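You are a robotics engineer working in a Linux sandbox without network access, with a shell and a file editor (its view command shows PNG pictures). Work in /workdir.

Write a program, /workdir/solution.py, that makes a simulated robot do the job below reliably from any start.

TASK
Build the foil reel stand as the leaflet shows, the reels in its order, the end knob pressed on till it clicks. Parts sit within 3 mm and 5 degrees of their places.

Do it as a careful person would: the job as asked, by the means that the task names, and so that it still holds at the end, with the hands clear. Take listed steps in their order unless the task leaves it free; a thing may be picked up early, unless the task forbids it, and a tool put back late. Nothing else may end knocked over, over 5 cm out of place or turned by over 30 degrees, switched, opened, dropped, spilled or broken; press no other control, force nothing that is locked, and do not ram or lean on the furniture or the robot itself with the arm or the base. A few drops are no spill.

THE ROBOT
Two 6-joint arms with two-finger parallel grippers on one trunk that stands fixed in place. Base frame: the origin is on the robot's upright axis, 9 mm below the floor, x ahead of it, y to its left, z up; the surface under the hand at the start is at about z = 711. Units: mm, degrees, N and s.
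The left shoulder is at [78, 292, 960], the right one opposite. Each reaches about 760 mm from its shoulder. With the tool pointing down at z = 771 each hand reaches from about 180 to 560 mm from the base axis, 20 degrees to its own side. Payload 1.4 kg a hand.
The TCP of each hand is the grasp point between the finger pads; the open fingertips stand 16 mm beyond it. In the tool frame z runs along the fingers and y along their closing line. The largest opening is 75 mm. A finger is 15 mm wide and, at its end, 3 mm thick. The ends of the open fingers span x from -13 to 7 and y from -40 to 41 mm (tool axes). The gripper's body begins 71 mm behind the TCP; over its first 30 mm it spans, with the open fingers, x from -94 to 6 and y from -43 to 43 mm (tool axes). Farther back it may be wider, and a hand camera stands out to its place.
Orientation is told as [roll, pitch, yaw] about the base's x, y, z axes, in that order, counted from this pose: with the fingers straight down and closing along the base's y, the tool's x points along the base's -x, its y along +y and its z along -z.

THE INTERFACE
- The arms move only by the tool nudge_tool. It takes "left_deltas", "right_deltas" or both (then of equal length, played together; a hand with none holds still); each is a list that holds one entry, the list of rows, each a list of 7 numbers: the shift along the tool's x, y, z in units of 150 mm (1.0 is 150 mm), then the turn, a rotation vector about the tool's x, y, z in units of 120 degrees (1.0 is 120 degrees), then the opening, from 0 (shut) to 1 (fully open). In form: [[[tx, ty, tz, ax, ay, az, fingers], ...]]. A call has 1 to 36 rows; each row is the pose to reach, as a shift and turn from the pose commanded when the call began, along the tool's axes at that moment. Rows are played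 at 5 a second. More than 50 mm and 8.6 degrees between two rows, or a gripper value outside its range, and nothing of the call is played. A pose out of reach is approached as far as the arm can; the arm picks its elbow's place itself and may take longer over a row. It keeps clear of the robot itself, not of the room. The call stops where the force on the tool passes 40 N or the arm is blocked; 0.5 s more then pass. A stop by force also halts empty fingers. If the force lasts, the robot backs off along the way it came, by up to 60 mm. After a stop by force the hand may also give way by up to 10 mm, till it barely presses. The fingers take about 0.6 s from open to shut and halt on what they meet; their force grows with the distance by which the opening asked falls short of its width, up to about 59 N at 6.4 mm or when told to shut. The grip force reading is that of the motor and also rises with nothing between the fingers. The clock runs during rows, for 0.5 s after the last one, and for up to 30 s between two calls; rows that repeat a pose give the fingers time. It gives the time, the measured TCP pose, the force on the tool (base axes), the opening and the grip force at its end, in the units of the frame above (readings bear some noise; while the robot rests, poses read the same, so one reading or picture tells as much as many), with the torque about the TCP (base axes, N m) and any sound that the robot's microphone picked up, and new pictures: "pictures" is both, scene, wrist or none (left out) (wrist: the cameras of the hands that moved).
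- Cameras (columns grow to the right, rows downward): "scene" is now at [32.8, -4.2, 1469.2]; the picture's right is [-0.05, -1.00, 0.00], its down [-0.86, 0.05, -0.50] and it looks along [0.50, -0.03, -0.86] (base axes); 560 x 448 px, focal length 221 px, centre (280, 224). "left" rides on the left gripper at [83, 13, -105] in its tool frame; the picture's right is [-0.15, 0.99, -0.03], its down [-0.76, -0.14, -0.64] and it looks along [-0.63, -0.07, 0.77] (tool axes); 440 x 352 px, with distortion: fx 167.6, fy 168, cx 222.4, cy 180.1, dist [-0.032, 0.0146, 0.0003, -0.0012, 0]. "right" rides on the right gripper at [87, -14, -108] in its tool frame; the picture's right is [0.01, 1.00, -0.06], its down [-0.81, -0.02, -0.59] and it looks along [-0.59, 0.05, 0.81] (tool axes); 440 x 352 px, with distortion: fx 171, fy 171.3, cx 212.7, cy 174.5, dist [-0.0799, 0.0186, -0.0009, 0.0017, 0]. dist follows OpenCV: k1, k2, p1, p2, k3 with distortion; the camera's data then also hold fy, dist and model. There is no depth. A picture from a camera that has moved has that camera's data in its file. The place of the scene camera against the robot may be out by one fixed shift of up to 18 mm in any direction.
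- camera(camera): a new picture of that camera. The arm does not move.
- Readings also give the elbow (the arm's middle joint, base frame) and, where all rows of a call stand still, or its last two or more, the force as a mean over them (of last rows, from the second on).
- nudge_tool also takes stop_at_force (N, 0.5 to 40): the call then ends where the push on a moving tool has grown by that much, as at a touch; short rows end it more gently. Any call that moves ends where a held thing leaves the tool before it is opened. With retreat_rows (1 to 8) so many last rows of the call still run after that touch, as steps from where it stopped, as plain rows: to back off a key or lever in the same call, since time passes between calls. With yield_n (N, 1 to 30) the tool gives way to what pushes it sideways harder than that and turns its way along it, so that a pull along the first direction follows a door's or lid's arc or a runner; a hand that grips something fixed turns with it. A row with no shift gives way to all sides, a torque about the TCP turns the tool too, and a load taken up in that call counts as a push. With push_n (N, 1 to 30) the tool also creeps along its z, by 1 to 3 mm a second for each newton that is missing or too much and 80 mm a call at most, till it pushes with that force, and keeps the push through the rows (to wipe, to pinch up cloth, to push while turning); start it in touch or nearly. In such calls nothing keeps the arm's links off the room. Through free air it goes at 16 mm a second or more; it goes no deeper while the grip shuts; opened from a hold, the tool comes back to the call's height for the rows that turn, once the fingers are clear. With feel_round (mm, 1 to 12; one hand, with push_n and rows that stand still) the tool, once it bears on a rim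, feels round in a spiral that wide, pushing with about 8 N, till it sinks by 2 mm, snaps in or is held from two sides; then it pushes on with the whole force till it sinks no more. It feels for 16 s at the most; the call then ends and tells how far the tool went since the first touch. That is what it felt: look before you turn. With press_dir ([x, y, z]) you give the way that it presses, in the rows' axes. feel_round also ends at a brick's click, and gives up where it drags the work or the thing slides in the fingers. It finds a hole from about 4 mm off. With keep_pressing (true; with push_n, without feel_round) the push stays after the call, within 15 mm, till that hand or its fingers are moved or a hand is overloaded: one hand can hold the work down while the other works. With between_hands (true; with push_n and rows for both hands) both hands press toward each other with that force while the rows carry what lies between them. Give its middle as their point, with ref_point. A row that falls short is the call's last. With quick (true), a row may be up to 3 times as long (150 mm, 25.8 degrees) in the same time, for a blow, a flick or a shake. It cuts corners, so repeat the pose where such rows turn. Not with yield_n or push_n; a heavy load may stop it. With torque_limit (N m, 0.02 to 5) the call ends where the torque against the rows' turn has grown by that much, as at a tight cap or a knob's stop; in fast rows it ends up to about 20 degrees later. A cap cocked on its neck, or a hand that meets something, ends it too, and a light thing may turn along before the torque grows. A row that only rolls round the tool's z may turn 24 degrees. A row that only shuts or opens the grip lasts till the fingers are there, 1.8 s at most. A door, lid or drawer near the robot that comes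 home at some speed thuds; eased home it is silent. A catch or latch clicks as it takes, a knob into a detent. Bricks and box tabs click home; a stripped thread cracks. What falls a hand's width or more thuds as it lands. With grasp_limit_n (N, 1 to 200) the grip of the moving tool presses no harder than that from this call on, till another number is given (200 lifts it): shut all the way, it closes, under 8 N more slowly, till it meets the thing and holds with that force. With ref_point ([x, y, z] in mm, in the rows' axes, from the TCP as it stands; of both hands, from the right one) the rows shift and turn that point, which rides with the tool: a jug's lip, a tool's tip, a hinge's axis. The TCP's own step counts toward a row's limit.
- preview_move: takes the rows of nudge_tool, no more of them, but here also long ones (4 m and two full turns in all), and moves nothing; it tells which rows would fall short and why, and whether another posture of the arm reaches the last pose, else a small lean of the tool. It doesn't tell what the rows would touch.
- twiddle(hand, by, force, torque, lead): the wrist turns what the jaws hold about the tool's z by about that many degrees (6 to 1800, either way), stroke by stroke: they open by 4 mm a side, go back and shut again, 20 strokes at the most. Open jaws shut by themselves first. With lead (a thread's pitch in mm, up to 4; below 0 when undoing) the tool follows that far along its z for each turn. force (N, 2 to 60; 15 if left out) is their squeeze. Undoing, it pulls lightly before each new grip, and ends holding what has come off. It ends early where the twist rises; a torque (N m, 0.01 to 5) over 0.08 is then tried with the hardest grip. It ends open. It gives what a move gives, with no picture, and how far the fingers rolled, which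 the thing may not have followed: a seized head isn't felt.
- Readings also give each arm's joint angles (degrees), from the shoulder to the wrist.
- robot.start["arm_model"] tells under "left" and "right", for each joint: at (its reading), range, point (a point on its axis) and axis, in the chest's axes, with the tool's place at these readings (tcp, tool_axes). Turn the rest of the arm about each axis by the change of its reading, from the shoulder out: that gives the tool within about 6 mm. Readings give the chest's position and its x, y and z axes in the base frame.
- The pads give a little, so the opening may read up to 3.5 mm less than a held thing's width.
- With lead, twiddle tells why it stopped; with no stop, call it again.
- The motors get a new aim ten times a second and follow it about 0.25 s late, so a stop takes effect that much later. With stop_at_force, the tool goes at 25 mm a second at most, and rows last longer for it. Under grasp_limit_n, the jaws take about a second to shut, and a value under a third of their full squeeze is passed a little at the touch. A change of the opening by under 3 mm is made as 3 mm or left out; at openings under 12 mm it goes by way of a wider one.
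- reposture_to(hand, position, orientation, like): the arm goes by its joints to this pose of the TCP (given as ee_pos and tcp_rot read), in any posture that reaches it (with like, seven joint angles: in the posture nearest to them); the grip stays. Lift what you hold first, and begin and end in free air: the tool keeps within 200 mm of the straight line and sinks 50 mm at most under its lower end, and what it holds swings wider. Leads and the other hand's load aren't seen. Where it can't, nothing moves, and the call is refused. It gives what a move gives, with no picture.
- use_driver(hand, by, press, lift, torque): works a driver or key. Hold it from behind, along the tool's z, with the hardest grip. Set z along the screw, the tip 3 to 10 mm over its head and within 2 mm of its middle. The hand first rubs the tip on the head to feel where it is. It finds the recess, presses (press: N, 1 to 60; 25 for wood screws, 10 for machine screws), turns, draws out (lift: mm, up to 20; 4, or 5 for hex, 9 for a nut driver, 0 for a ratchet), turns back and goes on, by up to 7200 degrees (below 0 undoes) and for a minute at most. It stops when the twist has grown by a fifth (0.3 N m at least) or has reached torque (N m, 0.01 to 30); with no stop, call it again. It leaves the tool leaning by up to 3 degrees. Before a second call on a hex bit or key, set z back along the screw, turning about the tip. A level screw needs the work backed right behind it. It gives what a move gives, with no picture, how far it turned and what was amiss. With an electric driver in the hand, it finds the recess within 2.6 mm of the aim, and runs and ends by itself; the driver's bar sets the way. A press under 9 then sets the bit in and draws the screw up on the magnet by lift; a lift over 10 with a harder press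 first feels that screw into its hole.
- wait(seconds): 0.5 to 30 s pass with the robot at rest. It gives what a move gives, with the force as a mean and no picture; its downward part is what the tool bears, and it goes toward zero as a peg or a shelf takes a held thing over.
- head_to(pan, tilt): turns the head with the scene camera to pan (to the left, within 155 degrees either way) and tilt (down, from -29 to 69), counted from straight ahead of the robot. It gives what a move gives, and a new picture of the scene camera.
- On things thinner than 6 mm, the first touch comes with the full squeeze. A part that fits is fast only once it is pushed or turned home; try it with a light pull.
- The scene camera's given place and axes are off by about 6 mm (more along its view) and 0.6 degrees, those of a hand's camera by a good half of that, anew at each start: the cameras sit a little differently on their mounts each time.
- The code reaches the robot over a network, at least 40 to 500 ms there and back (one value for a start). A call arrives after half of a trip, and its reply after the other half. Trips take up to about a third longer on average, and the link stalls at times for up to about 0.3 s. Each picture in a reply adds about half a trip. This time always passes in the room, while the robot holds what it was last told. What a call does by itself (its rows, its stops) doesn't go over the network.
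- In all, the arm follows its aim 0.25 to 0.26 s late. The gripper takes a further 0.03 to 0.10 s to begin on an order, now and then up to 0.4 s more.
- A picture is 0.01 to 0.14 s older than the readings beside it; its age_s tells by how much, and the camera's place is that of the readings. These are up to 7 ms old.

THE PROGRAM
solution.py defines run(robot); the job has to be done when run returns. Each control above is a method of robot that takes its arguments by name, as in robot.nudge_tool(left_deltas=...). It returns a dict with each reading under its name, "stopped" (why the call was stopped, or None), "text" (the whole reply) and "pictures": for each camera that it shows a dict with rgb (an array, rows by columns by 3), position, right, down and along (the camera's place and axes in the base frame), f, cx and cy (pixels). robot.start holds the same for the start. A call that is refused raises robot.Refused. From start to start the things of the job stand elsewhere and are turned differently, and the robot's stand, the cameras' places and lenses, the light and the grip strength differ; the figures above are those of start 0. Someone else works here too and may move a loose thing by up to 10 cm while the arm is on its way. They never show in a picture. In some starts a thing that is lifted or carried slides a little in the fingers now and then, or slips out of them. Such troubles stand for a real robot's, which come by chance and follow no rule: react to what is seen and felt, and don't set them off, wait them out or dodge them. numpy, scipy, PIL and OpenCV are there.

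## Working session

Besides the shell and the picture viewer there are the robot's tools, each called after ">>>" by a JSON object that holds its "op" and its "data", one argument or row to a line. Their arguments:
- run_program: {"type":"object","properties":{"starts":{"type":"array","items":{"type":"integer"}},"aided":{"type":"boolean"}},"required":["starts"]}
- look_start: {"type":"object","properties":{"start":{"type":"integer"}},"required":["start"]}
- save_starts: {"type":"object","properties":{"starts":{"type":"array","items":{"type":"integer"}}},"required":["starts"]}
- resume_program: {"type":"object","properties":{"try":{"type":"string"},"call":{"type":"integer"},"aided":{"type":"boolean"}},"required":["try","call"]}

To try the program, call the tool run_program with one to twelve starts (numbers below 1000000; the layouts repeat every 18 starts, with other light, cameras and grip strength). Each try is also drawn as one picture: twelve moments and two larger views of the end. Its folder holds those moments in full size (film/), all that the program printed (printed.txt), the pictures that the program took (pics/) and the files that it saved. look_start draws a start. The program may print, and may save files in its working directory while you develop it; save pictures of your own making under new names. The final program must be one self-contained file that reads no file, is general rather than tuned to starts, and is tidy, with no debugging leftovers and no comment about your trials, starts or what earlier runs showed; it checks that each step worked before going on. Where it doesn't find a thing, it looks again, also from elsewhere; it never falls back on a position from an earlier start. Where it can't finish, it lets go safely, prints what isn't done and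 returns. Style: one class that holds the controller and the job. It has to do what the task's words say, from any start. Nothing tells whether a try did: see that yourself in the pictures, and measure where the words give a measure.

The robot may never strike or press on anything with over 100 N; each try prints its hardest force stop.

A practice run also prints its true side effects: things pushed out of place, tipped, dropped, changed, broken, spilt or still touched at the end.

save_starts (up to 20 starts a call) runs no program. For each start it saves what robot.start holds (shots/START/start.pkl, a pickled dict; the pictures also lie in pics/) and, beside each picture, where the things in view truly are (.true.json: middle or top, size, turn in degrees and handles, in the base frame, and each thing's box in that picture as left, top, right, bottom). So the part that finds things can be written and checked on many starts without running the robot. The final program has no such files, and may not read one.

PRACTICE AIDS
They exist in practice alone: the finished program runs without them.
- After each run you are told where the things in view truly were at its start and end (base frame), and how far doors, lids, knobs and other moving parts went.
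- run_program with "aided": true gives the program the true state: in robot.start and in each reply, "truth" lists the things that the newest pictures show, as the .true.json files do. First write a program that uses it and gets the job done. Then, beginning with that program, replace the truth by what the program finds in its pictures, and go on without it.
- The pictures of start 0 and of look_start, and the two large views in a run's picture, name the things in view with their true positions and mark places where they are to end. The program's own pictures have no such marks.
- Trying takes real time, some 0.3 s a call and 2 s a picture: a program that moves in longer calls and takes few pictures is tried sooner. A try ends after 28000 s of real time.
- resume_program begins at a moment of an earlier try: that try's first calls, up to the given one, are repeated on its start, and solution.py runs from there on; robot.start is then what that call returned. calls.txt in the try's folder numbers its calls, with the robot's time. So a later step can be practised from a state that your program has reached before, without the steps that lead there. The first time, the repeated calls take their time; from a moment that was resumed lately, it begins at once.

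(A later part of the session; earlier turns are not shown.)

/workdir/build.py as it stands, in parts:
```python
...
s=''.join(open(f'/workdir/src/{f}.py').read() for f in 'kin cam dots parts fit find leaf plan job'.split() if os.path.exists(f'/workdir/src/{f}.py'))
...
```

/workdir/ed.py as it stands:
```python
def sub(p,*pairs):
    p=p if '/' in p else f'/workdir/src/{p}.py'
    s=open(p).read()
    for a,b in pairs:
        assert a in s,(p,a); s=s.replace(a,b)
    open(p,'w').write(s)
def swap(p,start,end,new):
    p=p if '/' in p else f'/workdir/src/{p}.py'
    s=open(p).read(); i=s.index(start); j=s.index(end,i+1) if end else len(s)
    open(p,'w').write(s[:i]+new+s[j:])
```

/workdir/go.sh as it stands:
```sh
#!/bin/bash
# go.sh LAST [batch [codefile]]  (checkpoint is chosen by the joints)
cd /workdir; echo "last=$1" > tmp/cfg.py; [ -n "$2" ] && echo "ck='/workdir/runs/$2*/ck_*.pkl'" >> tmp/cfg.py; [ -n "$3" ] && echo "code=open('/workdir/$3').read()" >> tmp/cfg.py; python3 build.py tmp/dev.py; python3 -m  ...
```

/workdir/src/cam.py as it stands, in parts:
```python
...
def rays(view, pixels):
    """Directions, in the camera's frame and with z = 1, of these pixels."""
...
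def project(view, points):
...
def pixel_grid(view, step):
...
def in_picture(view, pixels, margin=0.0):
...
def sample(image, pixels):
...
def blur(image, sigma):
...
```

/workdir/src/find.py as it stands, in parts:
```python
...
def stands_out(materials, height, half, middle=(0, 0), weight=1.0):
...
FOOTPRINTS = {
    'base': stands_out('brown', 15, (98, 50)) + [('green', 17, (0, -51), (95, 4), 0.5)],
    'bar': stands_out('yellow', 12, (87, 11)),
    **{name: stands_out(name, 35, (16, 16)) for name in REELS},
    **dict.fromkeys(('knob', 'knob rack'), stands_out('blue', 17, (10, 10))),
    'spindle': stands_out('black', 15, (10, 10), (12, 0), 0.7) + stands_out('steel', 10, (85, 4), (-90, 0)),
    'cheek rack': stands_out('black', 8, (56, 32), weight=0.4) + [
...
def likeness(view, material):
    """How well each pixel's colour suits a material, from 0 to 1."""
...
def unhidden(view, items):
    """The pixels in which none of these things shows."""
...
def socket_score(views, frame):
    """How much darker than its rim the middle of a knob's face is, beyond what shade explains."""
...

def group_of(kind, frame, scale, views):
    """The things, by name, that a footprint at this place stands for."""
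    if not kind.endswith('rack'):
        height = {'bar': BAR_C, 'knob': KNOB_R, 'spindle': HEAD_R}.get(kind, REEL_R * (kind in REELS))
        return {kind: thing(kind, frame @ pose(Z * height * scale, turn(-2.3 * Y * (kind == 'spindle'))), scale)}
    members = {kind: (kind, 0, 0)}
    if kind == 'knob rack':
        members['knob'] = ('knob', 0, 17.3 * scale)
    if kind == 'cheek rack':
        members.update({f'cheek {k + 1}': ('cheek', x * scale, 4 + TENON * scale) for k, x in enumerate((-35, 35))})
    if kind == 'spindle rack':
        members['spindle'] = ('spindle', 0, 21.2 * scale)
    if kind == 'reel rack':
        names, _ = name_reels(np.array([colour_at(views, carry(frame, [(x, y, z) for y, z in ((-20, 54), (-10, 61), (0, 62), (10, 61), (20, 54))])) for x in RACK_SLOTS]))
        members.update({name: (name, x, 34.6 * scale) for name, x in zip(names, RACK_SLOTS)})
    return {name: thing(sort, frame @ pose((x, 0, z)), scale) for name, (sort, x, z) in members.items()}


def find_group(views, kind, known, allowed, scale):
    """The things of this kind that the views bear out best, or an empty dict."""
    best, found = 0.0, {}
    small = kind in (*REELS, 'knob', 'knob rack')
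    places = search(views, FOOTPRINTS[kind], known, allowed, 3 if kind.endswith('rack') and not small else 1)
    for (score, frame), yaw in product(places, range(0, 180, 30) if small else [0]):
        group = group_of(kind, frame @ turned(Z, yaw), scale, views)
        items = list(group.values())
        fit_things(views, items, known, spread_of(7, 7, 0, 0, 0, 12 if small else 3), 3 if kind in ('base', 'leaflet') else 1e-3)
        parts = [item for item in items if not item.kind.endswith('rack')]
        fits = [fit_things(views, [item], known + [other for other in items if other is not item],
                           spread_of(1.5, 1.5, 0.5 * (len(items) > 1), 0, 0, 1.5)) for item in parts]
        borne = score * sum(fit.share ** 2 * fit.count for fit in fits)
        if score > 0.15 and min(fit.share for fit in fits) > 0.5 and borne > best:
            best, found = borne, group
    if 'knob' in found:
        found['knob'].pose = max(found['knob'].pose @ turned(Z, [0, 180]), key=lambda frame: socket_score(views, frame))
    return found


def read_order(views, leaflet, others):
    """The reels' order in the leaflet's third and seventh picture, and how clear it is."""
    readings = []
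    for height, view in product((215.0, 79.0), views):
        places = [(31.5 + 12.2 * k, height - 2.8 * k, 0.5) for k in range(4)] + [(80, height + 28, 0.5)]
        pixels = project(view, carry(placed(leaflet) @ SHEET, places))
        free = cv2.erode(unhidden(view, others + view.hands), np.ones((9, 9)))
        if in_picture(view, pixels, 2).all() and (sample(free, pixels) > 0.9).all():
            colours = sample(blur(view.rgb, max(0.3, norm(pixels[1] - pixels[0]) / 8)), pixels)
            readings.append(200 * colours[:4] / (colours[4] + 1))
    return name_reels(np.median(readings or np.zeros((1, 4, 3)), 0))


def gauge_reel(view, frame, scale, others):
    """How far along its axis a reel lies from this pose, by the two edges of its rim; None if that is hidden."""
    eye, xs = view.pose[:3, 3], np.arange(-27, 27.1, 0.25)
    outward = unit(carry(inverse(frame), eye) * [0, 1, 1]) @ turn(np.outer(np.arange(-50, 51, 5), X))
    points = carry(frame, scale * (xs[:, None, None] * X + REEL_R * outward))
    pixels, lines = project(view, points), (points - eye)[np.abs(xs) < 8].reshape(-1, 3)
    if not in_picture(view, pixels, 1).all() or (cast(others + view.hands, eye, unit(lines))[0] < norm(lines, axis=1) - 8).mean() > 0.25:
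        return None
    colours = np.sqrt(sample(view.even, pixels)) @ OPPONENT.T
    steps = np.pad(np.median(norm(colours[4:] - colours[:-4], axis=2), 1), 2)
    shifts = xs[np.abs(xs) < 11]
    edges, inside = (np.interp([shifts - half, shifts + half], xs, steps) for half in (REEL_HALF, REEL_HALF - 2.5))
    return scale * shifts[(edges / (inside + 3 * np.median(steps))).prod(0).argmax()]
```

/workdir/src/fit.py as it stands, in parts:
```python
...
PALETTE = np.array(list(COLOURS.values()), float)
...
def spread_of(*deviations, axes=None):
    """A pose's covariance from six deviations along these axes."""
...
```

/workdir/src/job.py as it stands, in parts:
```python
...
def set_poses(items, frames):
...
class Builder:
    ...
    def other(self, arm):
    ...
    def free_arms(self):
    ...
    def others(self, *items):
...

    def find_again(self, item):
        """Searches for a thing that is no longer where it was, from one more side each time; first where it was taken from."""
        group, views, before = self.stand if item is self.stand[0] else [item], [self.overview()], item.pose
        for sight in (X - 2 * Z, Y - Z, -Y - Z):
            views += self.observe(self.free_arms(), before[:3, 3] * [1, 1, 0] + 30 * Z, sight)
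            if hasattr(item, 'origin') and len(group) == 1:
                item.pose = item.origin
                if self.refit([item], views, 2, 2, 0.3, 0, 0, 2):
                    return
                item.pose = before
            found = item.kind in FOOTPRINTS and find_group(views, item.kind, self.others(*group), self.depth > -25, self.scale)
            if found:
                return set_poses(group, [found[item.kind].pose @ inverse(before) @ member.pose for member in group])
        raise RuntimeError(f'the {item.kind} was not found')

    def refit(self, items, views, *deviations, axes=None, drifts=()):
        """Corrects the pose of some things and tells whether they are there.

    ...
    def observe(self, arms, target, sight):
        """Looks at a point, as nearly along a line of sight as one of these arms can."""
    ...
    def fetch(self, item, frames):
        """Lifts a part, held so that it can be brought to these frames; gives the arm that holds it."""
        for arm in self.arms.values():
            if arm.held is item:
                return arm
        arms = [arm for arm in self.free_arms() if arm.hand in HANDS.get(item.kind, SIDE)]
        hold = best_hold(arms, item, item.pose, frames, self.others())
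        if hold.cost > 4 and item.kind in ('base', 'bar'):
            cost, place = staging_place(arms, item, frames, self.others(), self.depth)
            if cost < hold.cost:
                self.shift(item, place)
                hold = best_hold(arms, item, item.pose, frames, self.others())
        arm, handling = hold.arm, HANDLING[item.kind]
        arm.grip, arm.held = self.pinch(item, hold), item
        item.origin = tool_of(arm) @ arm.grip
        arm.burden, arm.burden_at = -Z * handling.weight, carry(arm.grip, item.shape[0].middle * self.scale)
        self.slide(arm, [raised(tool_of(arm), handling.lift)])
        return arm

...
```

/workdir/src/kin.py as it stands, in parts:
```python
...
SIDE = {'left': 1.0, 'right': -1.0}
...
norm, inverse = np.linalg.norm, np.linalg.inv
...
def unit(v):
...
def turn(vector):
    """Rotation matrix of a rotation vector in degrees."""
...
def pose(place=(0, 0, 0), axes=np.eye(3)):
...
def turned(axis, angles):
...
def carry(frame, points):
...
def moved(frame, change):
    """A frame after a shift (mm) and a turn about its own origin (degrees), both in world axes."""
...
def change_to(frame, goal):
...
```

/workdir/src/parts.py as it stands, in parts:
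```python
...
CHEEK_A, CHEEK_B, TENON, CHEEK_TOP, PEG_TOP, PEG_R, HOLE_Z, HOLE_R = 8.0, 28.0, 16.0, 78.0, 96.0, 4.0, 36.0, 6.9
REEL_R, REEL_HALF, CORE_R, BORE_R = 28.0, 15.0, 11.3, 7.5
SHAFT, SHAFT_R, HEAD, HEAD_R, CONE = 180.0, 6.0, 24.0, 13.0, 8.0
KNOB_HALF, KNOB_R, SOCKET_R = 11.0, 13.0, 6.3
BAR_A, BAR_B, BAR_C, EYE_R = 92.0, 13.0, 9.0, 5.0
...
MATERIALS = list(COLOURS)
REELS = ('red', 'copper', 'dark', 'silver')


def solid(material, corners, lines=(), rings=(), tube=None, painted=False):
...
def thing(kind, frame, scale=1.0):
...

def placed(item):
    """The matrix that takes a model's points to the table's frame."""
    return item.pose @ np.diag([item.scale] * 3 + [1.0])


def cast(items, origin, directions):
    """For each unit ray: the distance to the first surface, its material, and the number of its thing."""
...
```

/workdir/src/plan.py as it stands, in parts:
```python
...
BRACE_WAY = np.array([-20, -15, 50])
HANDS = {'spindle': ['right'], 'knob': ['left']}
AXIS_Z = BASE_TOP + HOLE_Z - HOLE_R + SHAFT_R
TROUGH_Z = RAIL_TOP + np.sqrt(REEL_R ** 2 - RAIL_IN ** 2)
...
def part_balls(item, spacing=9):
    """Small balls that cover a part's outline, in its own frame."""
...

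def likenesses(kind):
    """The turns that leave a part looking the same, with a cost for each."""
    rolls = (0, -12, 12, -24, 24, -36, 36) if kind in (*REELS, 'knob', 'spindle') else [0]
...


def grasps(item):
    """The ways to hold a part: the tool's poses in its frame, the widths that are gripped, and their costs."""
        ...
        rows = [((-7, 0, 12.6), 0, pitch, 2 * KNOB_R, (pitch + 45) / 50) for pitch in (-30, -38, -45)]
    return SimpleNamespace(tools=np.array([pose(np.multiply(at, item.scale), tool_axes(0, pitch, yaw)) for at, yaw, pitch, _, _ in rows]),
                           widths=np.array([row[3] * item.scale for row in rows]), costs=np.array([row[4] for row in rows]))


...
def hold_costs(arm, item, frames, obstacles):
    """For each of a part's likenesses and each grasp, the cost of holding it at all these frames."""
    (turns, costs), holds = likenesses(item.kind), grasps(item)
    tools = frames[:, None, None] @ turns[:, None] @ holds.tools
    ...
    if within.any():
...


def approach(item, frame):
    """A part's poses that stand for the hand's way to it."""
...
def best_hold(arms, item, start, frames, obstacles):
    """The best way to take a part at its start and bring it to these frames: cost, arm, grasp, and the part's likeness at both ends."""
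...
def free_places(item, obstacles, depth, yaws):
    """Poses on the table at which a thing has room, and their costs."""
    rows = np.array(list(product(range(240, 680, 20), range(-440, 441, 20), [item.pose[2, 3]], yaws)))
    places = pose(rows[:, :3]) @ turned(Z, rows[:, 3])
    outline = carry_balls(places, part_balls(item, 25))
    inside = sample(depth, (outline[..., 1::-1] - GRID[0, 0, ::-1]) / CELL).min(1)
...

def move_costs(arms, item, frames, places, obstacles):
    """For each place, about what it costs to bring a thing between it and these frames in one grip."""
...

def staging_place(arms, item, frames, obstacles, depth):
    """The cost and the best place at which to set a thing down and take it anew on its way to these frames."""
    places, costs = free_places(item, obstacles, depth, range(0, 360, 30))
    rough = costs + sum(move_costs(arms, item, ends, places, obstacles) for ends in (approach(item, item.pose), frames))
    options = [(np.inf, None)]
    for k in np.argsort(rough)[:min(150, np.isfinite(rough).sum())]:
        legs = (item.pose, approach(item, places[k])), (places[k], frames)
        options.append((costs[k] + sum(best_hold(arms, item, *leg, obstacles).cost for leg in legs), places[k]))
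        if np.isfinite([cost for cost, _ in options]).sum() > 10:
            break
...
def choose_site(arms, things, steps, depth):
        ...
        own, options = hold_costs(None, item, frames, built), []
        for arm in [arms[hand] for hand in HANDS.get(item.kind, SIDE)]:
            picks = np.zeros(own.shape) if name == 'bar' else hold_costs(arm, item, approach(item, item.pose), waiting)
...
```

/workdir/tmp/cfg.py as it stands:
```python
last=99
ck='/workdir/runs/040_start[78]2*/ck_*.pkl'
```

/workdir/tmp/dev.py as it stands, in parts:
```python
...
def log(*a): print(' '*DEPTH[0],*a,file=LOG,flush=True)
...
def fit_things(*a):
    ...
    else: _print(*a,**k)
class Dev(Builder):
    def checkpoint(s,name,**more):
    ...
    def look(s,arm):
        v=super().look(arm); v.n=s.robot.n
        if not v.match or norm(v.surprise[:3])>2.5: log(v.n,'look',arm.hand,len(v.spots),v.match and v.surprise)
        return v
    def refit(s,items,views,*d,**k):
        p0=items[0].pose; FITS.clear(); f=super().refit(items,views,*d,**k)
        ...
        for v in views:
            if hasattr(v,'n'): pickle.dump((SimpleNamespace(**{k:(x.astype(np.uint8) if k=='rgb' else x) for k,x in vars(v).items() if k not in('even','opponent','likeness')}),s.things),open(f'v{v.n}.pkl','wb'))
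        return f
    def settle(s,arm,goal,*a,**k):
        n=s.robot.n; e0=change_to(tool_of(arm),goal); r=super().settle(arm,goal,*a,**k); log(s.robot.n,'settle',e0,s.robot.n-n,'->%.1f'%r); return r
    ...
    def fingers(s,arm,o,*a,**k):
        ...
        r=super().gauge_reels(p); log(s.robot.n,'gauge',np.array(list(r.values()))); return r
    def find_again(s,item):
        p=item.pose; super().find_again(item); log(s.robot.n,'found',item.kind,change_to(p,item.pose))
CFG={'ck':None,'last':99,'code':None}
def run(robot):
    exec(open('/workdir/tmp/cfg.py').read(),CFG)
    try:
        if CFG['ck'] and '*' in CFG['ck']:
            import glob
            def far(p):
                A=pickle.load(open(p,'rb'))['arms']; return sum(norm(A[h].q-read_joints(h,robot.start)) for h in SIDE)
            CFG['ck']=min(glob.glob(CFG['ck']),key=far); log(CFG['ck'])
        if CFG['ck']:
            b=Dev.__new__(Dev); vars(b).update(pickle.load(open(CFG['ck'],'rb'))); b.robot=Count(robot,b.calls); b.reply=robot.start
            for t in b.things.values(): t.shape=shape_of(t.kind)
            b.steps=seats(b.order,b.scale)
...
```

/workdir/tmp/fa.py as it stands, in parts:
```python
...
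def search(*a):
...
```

```bash
cd /workdir && cat src/cam.py && python3 - <<'E'
from ed import *
sub('find',('''    **{name: stands_out(name, 35, (16, 16)) for name in REELS},
    **dict.fromkeys(('knob', 'knob rack'), stands_out('blue', 17, (10, 10))),
''','''    'knob rack': stands_out('blue', 17, (10, 10)),
'''),
('''        height = {'bar': BAR_C, 'knob': KNOB_R, 'spindle': HEAD_R}.get(kind, REEL_R * (kind in REELS))
        return {kind: thing(kind, frame @ pose(Z * height * scale, turn(-2.3 * Y * (kind == 'spindle'))), scale)}
''','''        return {kind: thing(kind, frame @ at_rest(kind, scale), scale)}
'''),("small = kind in (*REELS, 'knob', 'knob rack')","small = kind == 'knob rack'"),
('''    if 'knob' in found:
        found['knob'].pose = max(found['knob'].pose @ turned(Z, [0, 180]), key=lambda frame: socket_score(views, frame))
    return found
''','''    if 'knob' in found:
        face_socket(views, found['knob'])
    return found


def colour_score(view, item, known):
    """A function that tells how well points suit a part by their colour in a view; hidden ones suit it middlingly."""
    material, eye, pixels = item.shape[0].material, view.pose[:3, 3], pixel_grid(view, 2)
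    distance, shown, _ = (a.reshape(pixels.shape[:2]) for a in cast(known + view.hands, eye, unit(rays(view, pixels)) @ view.pose[:3, :3].T))
    unlike = cv2.resize(np.float32((shown == 0) | (norm(PALETTE[shown] - PALETTE[material], axis=2) > 40)), None, fx=2, fy=2)
    suits = blur(likeness(view, MATERIALS[material]) * cv2.erode(unlike, np.ones((3, 3))), 0.8)

    def score(points):
        at = project(view, points)
        in_sight = in_picture(view, at) & (sample(np.float32(distance), at / 2) > norm(points - eye, axis=-1) - 4)
        return np.where(in_sight, sample(suits, at), 0.3)
    return score


def find_loose(views, item, known, place):
    """Looks for a part near a place, however it lies there; tells whether it was found."""
    middle, random = item.shape[0].middle * item.scale, np.random.default_rng(0)
    points, scores = 0.95 * (part_balls(item, 14)[:, :3] - middle), [colour_score(view, item, known) for view in views]

    def merit(frames):
        return sum(score(carry(frames.reshape(-1, 4, 4), points)).mean(1) for score in scores).reshape(frames.shape[:-2])

    frames = pose(place * [1, 1, 0] + random.uniform((-25, -25, 8), (25, 25, 55), (6000, 3)), Rotation.from_quat(random.normal(size=(6000, 4))).as_matrix())
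    frames = frames[np.argsort(-merit(frames))[:24]]
    for step in np.geomspace(7, 0.5, 16):
        tries = moved(frames[:, None], random.normal(size=(24, 50, 6)) * step * (1, 1, 1, 2, 2, 2) * (np.arange(50) > 0)[:, None])
        frames = tries[np.arange(24), merit(tries).argmax(1)]
    best, found = 0, item.pose
    for frame in frames[np.argsort(-merit(frames))[:8]]:
        item.pose = frame @ pose(-middle)
        fit = fit_things(views, [item], known, spread_of(3, 3, 3, 5, 5, 5))
        if fit.share > 0.55 and fit.share ** 2 * fit.count > max(best, 20):
            best, found = fit.share ** 2 * fit.count, item.pose
    item.pose = max(found @ turned(X, range(0, 360, 1 if item.kind in ROUND else 180 if item.kind == 'bar' else 360)), key=lambda frame: frame[2, 2])
    if best and item.kind == 'knob':
        face_socket(views, item)
    return best > 0
'''),('''def group_of(''','''def face_socket(views, knob):
    knob.pose = max(knob.pose @ turned(Z, [0, 180]), key=lambda frame: socket_score(views, frame))


def group_of('''))
sub('parts',("REELS = ('red', 'copper', 'dark', 'silver')\n","REELS = ('red', 'copper', 'dark', 'silver')\nROUND = (*REELS, 'knob', 'spindle')\n"),
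('''def placed(item):''','''def at_rest(kind, scale):
    """A thing's pose as it lies on the table."""
    height = {'cheek': CHEEK_A, 'bar': BAR_C, 'knob': KNOB_R, 'spindle': HEAD_R}.get(kind, REEL_R * (kind in REELS))
    return pose(Z * height * scale, turn(Y * {'cheek': 90, 'spindle': -2.3}.get(kind, 0)))


def placed(item):'''))
swap('plan',"def likenesses(kind):","def grasps(",'''def toppled(item):
    return item.kind != 'bar' and item.pose[2, 2] < 0.9


def likenesses(item):
    """The turns that leave a part looking the same, with a cost for each."""
    rolls = [0] if item.kind not in ROUND else range(0, 360, 30) if toppled(item) else (0, -12, 12, -24, 24, -36, 36)
    pairs = np.array(list(product(rolls, [0] if item.kind in ('base', 'knob', 'spindle') else [0, 180])))
    return turned(X, pairs[:, 0]) @ turned(Z, pairs[:, 1]), (pairs[:, 0] / 30) ** 2 * (not toppled(item))


''')
sub('plan',("likenesses(item.kind)","likenesses(item)"),
('''    return SimpleNamespace(tools=np.array([pose(np.multiply''','''    if toppled(item) and item.kind == 'cheek':
        rows += [((-11.5, 0, z), 0, pitch, 2 * CHEEK_B, (70 - z) / 50) for z, pitch in product((70, 55, 30), (-55, -62, -70, -90, -110))]
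    if toppled(item) and item.kind in REELS:
        rows += [((x, 0, 7), 0, pitch, 2 * REEL_R, 0.5) for x, pitch in ((-17, -45), (-15, -50), (-11, -54))]
    if toppled(item) and item.kind == 'knob':
        rows += [((-14, 0, 9), 0, -48, 2 * KNOB_R, 1), ((14, 0, 9), 180, -48, 2 * KNOB_R, 1), ((-10, 0, 9), 0, -55, 2 * KNOB_R, 0)]
    return SimpleNamespace(tools=np.array([pose(np.multiply'''),
('''range(-440, 441, 20), [item.pose[2, 3]], yaws)))
    places = pose(rows[:, :3]) @ turned(Z, rows[:, 3])
''','''range(-440, 441, 20), [0], yaws)))
    places = pose(rows[:, :3]) @ turned(Z, rows[:, 3]) @ at_rest(item.kind, item.scale)
'''),
('''    rough = costs + sum(move_costs(arms, item, ends, places, obstacles) for ends in (approach(item, item.pose), frames))
''','''    fitters, resting = fit_for(item, arms), thing(item.kind, at_rest(item.kind, item.scale), item.scale)
    obstacles = [other for other in obstacles if other is not item]
    rough = costs + move_costs(arms, item, approach(item, item.pose), places, obstacles) + move_costs(fitters, resting, frames, places, obstacles)
'''),
('''        legs = (item.pose, approach(item, places[k])), (places[k], frames)
        options.append((costs[k] + sum(best_hold(arms, item, *leg, obstacles).cost for leg in legs), places[k]))
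''','''        legs = (arms, item, item.pose, approach(item, places[k])), (fitters, resting, places[k], frames)
        options.append((costs[k] + sum(best_hold(*leg, obstacles).cost for leg in legs), places[k]))
'''),
('''def staging_place(''','''def fit_for(item, arms):
    """Those of these arms that may put a part into the stand."""
    return [arm for arm in arms if arm.hand == {'spindle': 'right', 'knob': 'left'}.get(item.kind, arm.hand)]


def staging_place('''),("[arms[hand] for hand in HANDS.get(item.kind, SIDE)]","fit_for(item, arms.values())"),("HANDS = {'spindle': ['right'], 'knob': ['left']}\n",""))
sub('job',("arms = [arm for arm in self.free_arms() if arm.hand in HANDS.get(item.kind, SIDE)]","arms = fit_for(item, self.free_arms())"),
('''        if hold.cost > 4 and item.kind in ('base', 'bar'):
            cost, place = staging_place(arms,''','''        if hold.cost > (4 if item.kind in ('base', 'bar') else 12):
            cost, place = staging_place(self.free_arms(),'''))
swap('job',"    def find_again(self, item):","    def refit(",'''    def find_again(self, item):
        """Searches for a thing that is no longer where it was, at each place where its colour shows, from three sides."""
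        group, views, before = self.stand if item is self.stand[0] else [item], [self.overview()], item.pose
        known, allowed = self.others(*group), self.depth > -25
        footprint = FOOTPRINTS.get(item.kind) or stands_out(MATERIALS[item.shape[0].material], 25, np.full(2, 0.5 * item.shape[0].radius))
        places = [frame[:3, 3] for _, frame in search(views, footprint, [other for other in known if alike(other, item)], allowed, 2)]
        for place in places[:1] + [before[:3, 3]] + places[1:]:
            for sight in (X - 2 * Z, Y - Z, -Y - Z):
                views = views[:1] + views[1:][-2:] + self.observe(self.free_arms(), place * [1, 1, 0] + 25 * Z, sight)
                found = item.kind in FOOTPRINTS and find_group(views, item.kind, known, allowed, self.scale)
                if found:
                    return set_poses(group, [found[item.kind].pose @ inverse(before) @ member.pose for member in group])
            if item.kind != 'base' and find_loose(views, item, known, place):
                return
        raise RuntimeError(f'the {item.kind} was not found')

''')
sub('find',('''def colour_score(''','''def alike(item, other):
    """Whether two things have much the same colour."""
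    return norm(PALETTE[item.shape[0].material] - PALETTE[other.shape[0].material]) < 90


def colour_score('''),
('''    material, eye, pixels = item.shape[0].material, view.pose[:3, 3], pixel_grid(view, 2)
    distance, shown, _ = (a.reshape(pixels.shape[:2]) for a in cast(known + view.hands, eye, unit(rays(view, pixels)) @ view.pose[:3, :3].T))
    unlike = cv2.resize(np.float32((shown == 0) | (norm(PALETTE[shown] - PALETTE[material], axis=2) > 40)), None, fx=2, fy=2)
    suits = blur(likeness(view, MATERIALS[material]) * cv2.erode(unlike, np.ones((3, 3))), 0.8)
''','''    eye, pixels = view.pose[:3, 3], pixel_grid(view, 2)
    distance = np.float32(cast(known + view.hands, eye, unit(rays(view, pixels)) @ view.pose[:3, :3].T)[0].reshape(pixels.shape[:2]))
    suits = blur(likeness(view, MATERIALS[item.shape[0].material]), 0.8) * (0.3 + 0.7 * unhidden(view, [other for other in known if alike(other, item)]))
'''),("sample(np.float32(distance), at / 2)","sample(distance, at / 2)"))
sub('tmp/dev.py',('''    def find_again(s,item):
        p=item.pose; super().find_again(item); log(s.robot.n,'found',item.kind,change_to(p,item.pose))
''','''    def find_again(s,item):
        p=item.pose
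        try: super().find_again(item)
        finally:
            c=carry(placed(item),{'cheek':40*Z,'spindle':-78*X,'base':15*Z}.get(item.kind,0*Z)); T=[t for t in (TRUTH[max(TRUTH)] if TRUTH else []) if item.kind in t['name']]
            log(s.robot.n,'found',item.kind,c,'tilt %.0f'%np.degrees(np.arccos(item.pose[2,2])),[(t['centre'],t['tilt']) for t in sorted(T,key=lambda t:norm(t['centre'][:2]-c[:2]))[:1]])
    def glide(s,routes,pace=0.85):
        arm=s.arms[list(routes)[0]]; name=[k for k,t in s.things.items() if t is arm.held]
        if name and name[0] in DROPS and pace==0.6:
            DROPS.remove(name[0]); r=routes[arm.hand]; super().glide({arm.hand:r[:max(1,int(len(r)*RNG[0].uniform(0,.8)))]},pace)
            log(s.robot.n,'PRINT drop',name[0],arm.held.pose[:3,3]); s.fingers(arm,min(75,arm.gap+10)); s.fingers(arm,0)
        return super().glide(routes,pace)
DROPS=[]; RNG=[]
'''),("CFG={'ck':None,","CFG={'drops':[],'ck':None,"),('''    try:
        if CFG['ck'] and''','''    RNG.append(np.random.default_rng(int(robot.start['pictures']['scene']['rgb'].sum()) if 'scene' in robot.start['pictures'] else 0)); DROPS.extend(RNG[0].choice(c) for c in CFG['drops'])
    try:
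        if CFG['ck'] and'''),
('''        if not v.match or norm(v.surprise''','''        if s.lost: dump(v,s.things)
        if not v.match or norm(v.surprise'''),
('''            if hasattr(v,'n'): pickle.dump((SimpleNamespace(**{k:(x.astype(np.uint8) if k=='rgb' else x) for k,x in vars(v).items() if k not in('even','opponent','likeness')}),s.things),open(f'v{v.n}.pkl','wb'))
        return f
''','''            if hasattr(v,'n'): dump(v,s.things)
        return f
    def overview(s):
        v=super().overview(); v.n=s.robot.n; dump(v,s.things); return v
'''),('class Dev(Builder):','''def dump(v,T): pickle.dump((SimpleNamespace(**{k:(x.astype(np.uint8) if k=='rgb' else x) for k,x in vars(v).items() if k not in('even','opponent','likeness')}),T),open(f'v{v.n}.pkl','wb'))
class Dev(Builder):'''))
E
./go.sh 6; echo "drops=[['cheek 1','cheek 2'],['red','copper','dark','silver']]" >> tmp/cfg.py; cat dry.sh; bash dry.sh 2>&1 | tail -20
```

```text
# Cameras. A camera's frame has x to the picture's right, y down and z along its view.
def view_of(picture):
    """A picture with its lens and the pose that the robot gives for its camera."""
    u, _, vt = np.linalg.svd(np.array([picture['right'], picture['down'], picture['along']], float).T)
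    dist = picture.get('dist')
    view = SimpleNamespace(
        rgb=np.asarray(picture['rgb'], np.float32), given=pose(picture['position'], u @ vt),
        focal=np.array([picture['f'], picture.get('fy', picture['f'])]), centre=np.array([picture['cx'], picture['cy']]) - 0.5,
        dist=np.zeros(5) if dist is None else np.asarray(dist, float), state=None, hands=[])
    view.pose = view.given.copy()
    view.size = np.array(view.rgb.shape[1::-1])
    corners = rays(view, np.array([[0, 0], [1, 0], [0, 1], [1, 1]]) * view.size)
    view.widest = 1.05 * (corners[:, :2] ** 2).sum(1).max()
    return view


def rays(view, pixels):
    """Directions, in the camera's frame and with z = 1, of these pixels."""
    matrix = np.array([[view.focal[0], 0, view.centre[0]], [0, view.focal[1], view.centre[1]], [0, 0, 1]])
    flat = cv2.undistortPointsIter(np.asarray(pixels, float).reshape(-1, 1, 2), matrix, view.dist, None, None, (1, 20, 0))
    return np.c_[flat.reshape(-1, 2), np.ones(len(flat))]


def pixels_of(view, local):
    """Pixels of points given in the camera's frame; far outside the picture for those out of view."""
    depth = np.maximum(local[..., 2], 1e-3)
    x, y = local[..., 0] / depth, local[..., 1] / depth
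    k1, k2, p1, p2, k3 = view.dist
    out = x * x + y * y > view.widest
    x, y = np.where(out, 0, x), np.where(out, 0, y)
    r = x * x + y * y
    gain = 1 + r * (k1 + r * (k2 + r * k3))
    bent = np.stack([x * gain + 2 * p1 * x * y + p2 * (r + 2 * x * x), y * gain + p1 * (r + 2 * y * y) + 2 * p2 * x * y], -1)
    return np.where(out[..., None], -1000.0, bent * view.focal + view.centre)


def project(view, points):
    return pixels_of(view, carry(inverse(view.pose), points))


def pixel_grid(view, step):
    return np.stack(np.meshgrid(np.arange(0, view.size[0], step), np.arange(0, view.size[1], step)), -1) + (step - 1) / 2


def in_picture(view, pixels, margin=0.0):
    return ((pixels >= margin) & (pixels <= view.size - 1 - margin)).all(-1)


def on_level(camera, directions, height=0.0):
    """Where rays given in a camera's frame meet the level plane at this height."""
    d = directions @ camera[:3, :3].T
    return camera[:3, 3] + d * ((height - camera[2, 3]) / np.minimum(d[..., 2:], -1e-3))


def sample(image, pixels):
    pixels = np.asarray(pixels, np.float32)
    grid = pixels if pixels.ndim == 3 else pixels.reshape(1, -1, 2)
    values = cv2.remap(image, grid[..., 0], grid[..., 1], cv2.INTER_LINEAR, borderMode=cv2.BORDER_REPLICATE)
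    return values.reshape(pixels.shape[:-1] + image.shape[2:])


def from_above(view, low, high, step, height=0.0):
    """The picture laid out on a level plane: colours, where they are seen, and the points."""
    x, y = np.meshgrid(np.arange(low[0], high[0], step), np.arange(low[1], high[1], step), indexing='ij')
    points = np.stack([x, y, np.full(x.shape, height)], -1)
    pixels = project(view, points)
    return sample(view.rgb, pixels), in_picture(view, pixels, 1), points


def blur(image, sigma):
    return cv2.GaussianBlur(image, (0, 0), sigma)

2080 lines
cd /workdir; (./py tmp/dry.py 9 0 1 2 3 4 5 6 7 8 > tmp/o1 2>&1 &  ./py tmp/dry.py 9 9 10 11 12 13 14 15 16 17 > tmp/o2 2>&1; wait); cat tmp/o1 tmp/o2 | sed -E 's/ (cop|dar|red|sil):([lr])-?[0-9]+/ \2/g'
0 500,-60,-100 bas:r-30 che:l-42 che:l-35 l r r l spi:r32 brace1.8 kno:l-45 spi:r-38 r r r l bar:r-42 | 163 calls 400s cpu 8
1 374,-297,-96 che:r-42 che:r-35 r r r r spi:r12 brace1.8 kno:l-45 spi:r12 r r r r bar:r0 | 147 calls 347s cpu 9
2 500,0,-89 bas:r-30 bas:r-25e che:l-42 che:l-25 l r r l spi:r22 brace1.7 kno:l-45 spi:r-38 r r l l bar:l-42 | 169 calls 399s cpu 10
3 460,140,-89 bas:l15 che:l-15 che:l-15 l l l l spi:r-38 brace1.8 kno:l-38 spi:r-38 l l l l bar:l-42 | 158 calls 370s cpu 9
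4 439,-120,-100 bas:r-15 che:l-42 che:l-35 l r r r spi:r32 brace1.8 kno:l-45 spi:r22 r r r r bar:r-15 | 157 calls 376s cpu 9
5 540,-60,-100 bas:r-30 che:l-42 che:l-42 l r r l spi:r22 brace1.7 kno:l-45 spi:r-38 r r r l(3) bar:r-30 | 160 calls 394s cpu 7
6 520,-59,-109 bas:r-30 che:l-42 che:l-35 l r r l spi:r-38(3) brace1.7 kno:l-38 spi:r-38 r r r l bar:r-42 | 162 calls 389s cpu 7
7 500,120,-109 bas:l-30 che:l-15 che:l-15 l l l l spi:r-38(3) brace1.7 kno:l-30(4) spi:r-38 l l l l bar:r-42 | 157 calls 390s cpu 11
8 500,-80,-100 bar:r-15 bas:r-15 che:l-42 che:l-35 l r r l spi:r32 brace1.7 kno:l-45 spi:r-38 r r r l bar:r-30 | 171 calls 421s cpu 13
9 480,20,-89 bas:l-30 che:l-35 che:l-25 l r l l spi:r22 brace1.8 kno:l-45 spi:r-38 r r l l bar:r-42 | 162 calls 389s cpu 11
10 540,60,-89 bas:r-40e bas:r-30 bas:r-25e(3) che:l-35 che:l-25 l l l l spi:r22(3) brace1.6 kno:l-45 spi:r-38(3) r(4) l l l bar:r-15 bar:l-42 | 185 calls 443s cpu 21
11 459,139,-70 bas:l0 che:l-25 che:l-15 l l l l spi:r12 brace1.9 kno:l-45 spi:r22 l l l l bar:l-42 | 157 calls 359s cpu 10
12 419,-280,-100 bas:r0 che:r-42 che:r-35 r r r r spi:r12 brace1.8 kno:l-45 spi:r12 r r r r bar:r-15 | 156 calls 366s cpu 9
13 520,-40,-100 bas:r-30 bas:r-40e che:l-42 che:l-35 l r r l spi:r22 brace1.7 kno:l-45 spi:r-38 r r r l bar:r-42 | 169 calls 408s cpu 12
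14 440,-60,-100 bas:r-15 che:l-35 che:l-25 l r r l spi:r32 brace1.7 kno:l-45 spi:r-38 r r r l bar:r-15 | 161 calls 384s cpu 8
15 480,-60,-100 bas:r-15 bas:r-15 che:l-42 che:l-35 l r r l spi:r32 brace1.7 kno:l-45 spi:r-38 r r r l bar:r-30 | 170 calls 423s cpu 13
16 480,-99,-109 bas:r-15 che:l-42 che:l-35 l r r l spi:r32 brace1.8 kno:l-45 spi:r-38 r r r l bar:r-15 | 161 calls 389s cpu 9
17 420,-40,-89 bas:r-15 che:l-35 che:l-15 l r r l spi:r22 brace1.7 kno:l-45 spi:r22 r r r l bar:r-15 | 160 calls 385s cpu 9
```

```bash
cd /workdir && ls && cat tmp/cfg.py && wc -l src/*.py tmp/dev.py solution.py && cat go.sh && cat build.py
```

```text
build.py
dry.sh
ed.py
end.py
gg
go.sh
lg
lib.py
mont.py
par
pics
py
rc.py
runs
shots
sm
solution.py
src
start0
th
tmp
tr.py
vw.py
last=6
drops=[['cheek 1','cheek 2'],['red','copper','dark','silver']]
    73 src/cam.py
   182 src/dots.py
   226 src/find.py
   118 src/fit.py
   780 src/job.py
   120 src/kin.py
   166 src/parts.py
   297 src/plan.py
   116 tmp/dev.py
  2080 solution.py
  4158 total
#!/bin/bash
# go.sh LAST [batch [codefile]]  (checkpoint is chosen by the joints)
cd /workdir; echo "last=$1" > tmp/cfg.py; [ -n "$2" ] && echo "ck='/workdir/runs/$2*/ck_*.pkl'" >> tmp/cfg.py; [ -n "$3" ] && echo "code=open('/workdir/$3').read()" >> tmp/cfg.py; python3 build.py tmp/dev.py; python3 -m pyflakes solution.py 2>/dev/null | head
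import sys,os
s=''.join(open(f'/workdir/src/{f}.py').read() for f in 'kin cam dots parts fit find leaf plan job'.split() if os.path.exists(f'/workdir/src/{f}.py'))
for f in sys.argv[1:]: s+='\n\n'+(open(f).read() if f.endswith('.py') else f)
open('/workdir/solution.py','w').write(s); compile(s,'solution.py','exec'); print(s.count('\n'),'lines')
```

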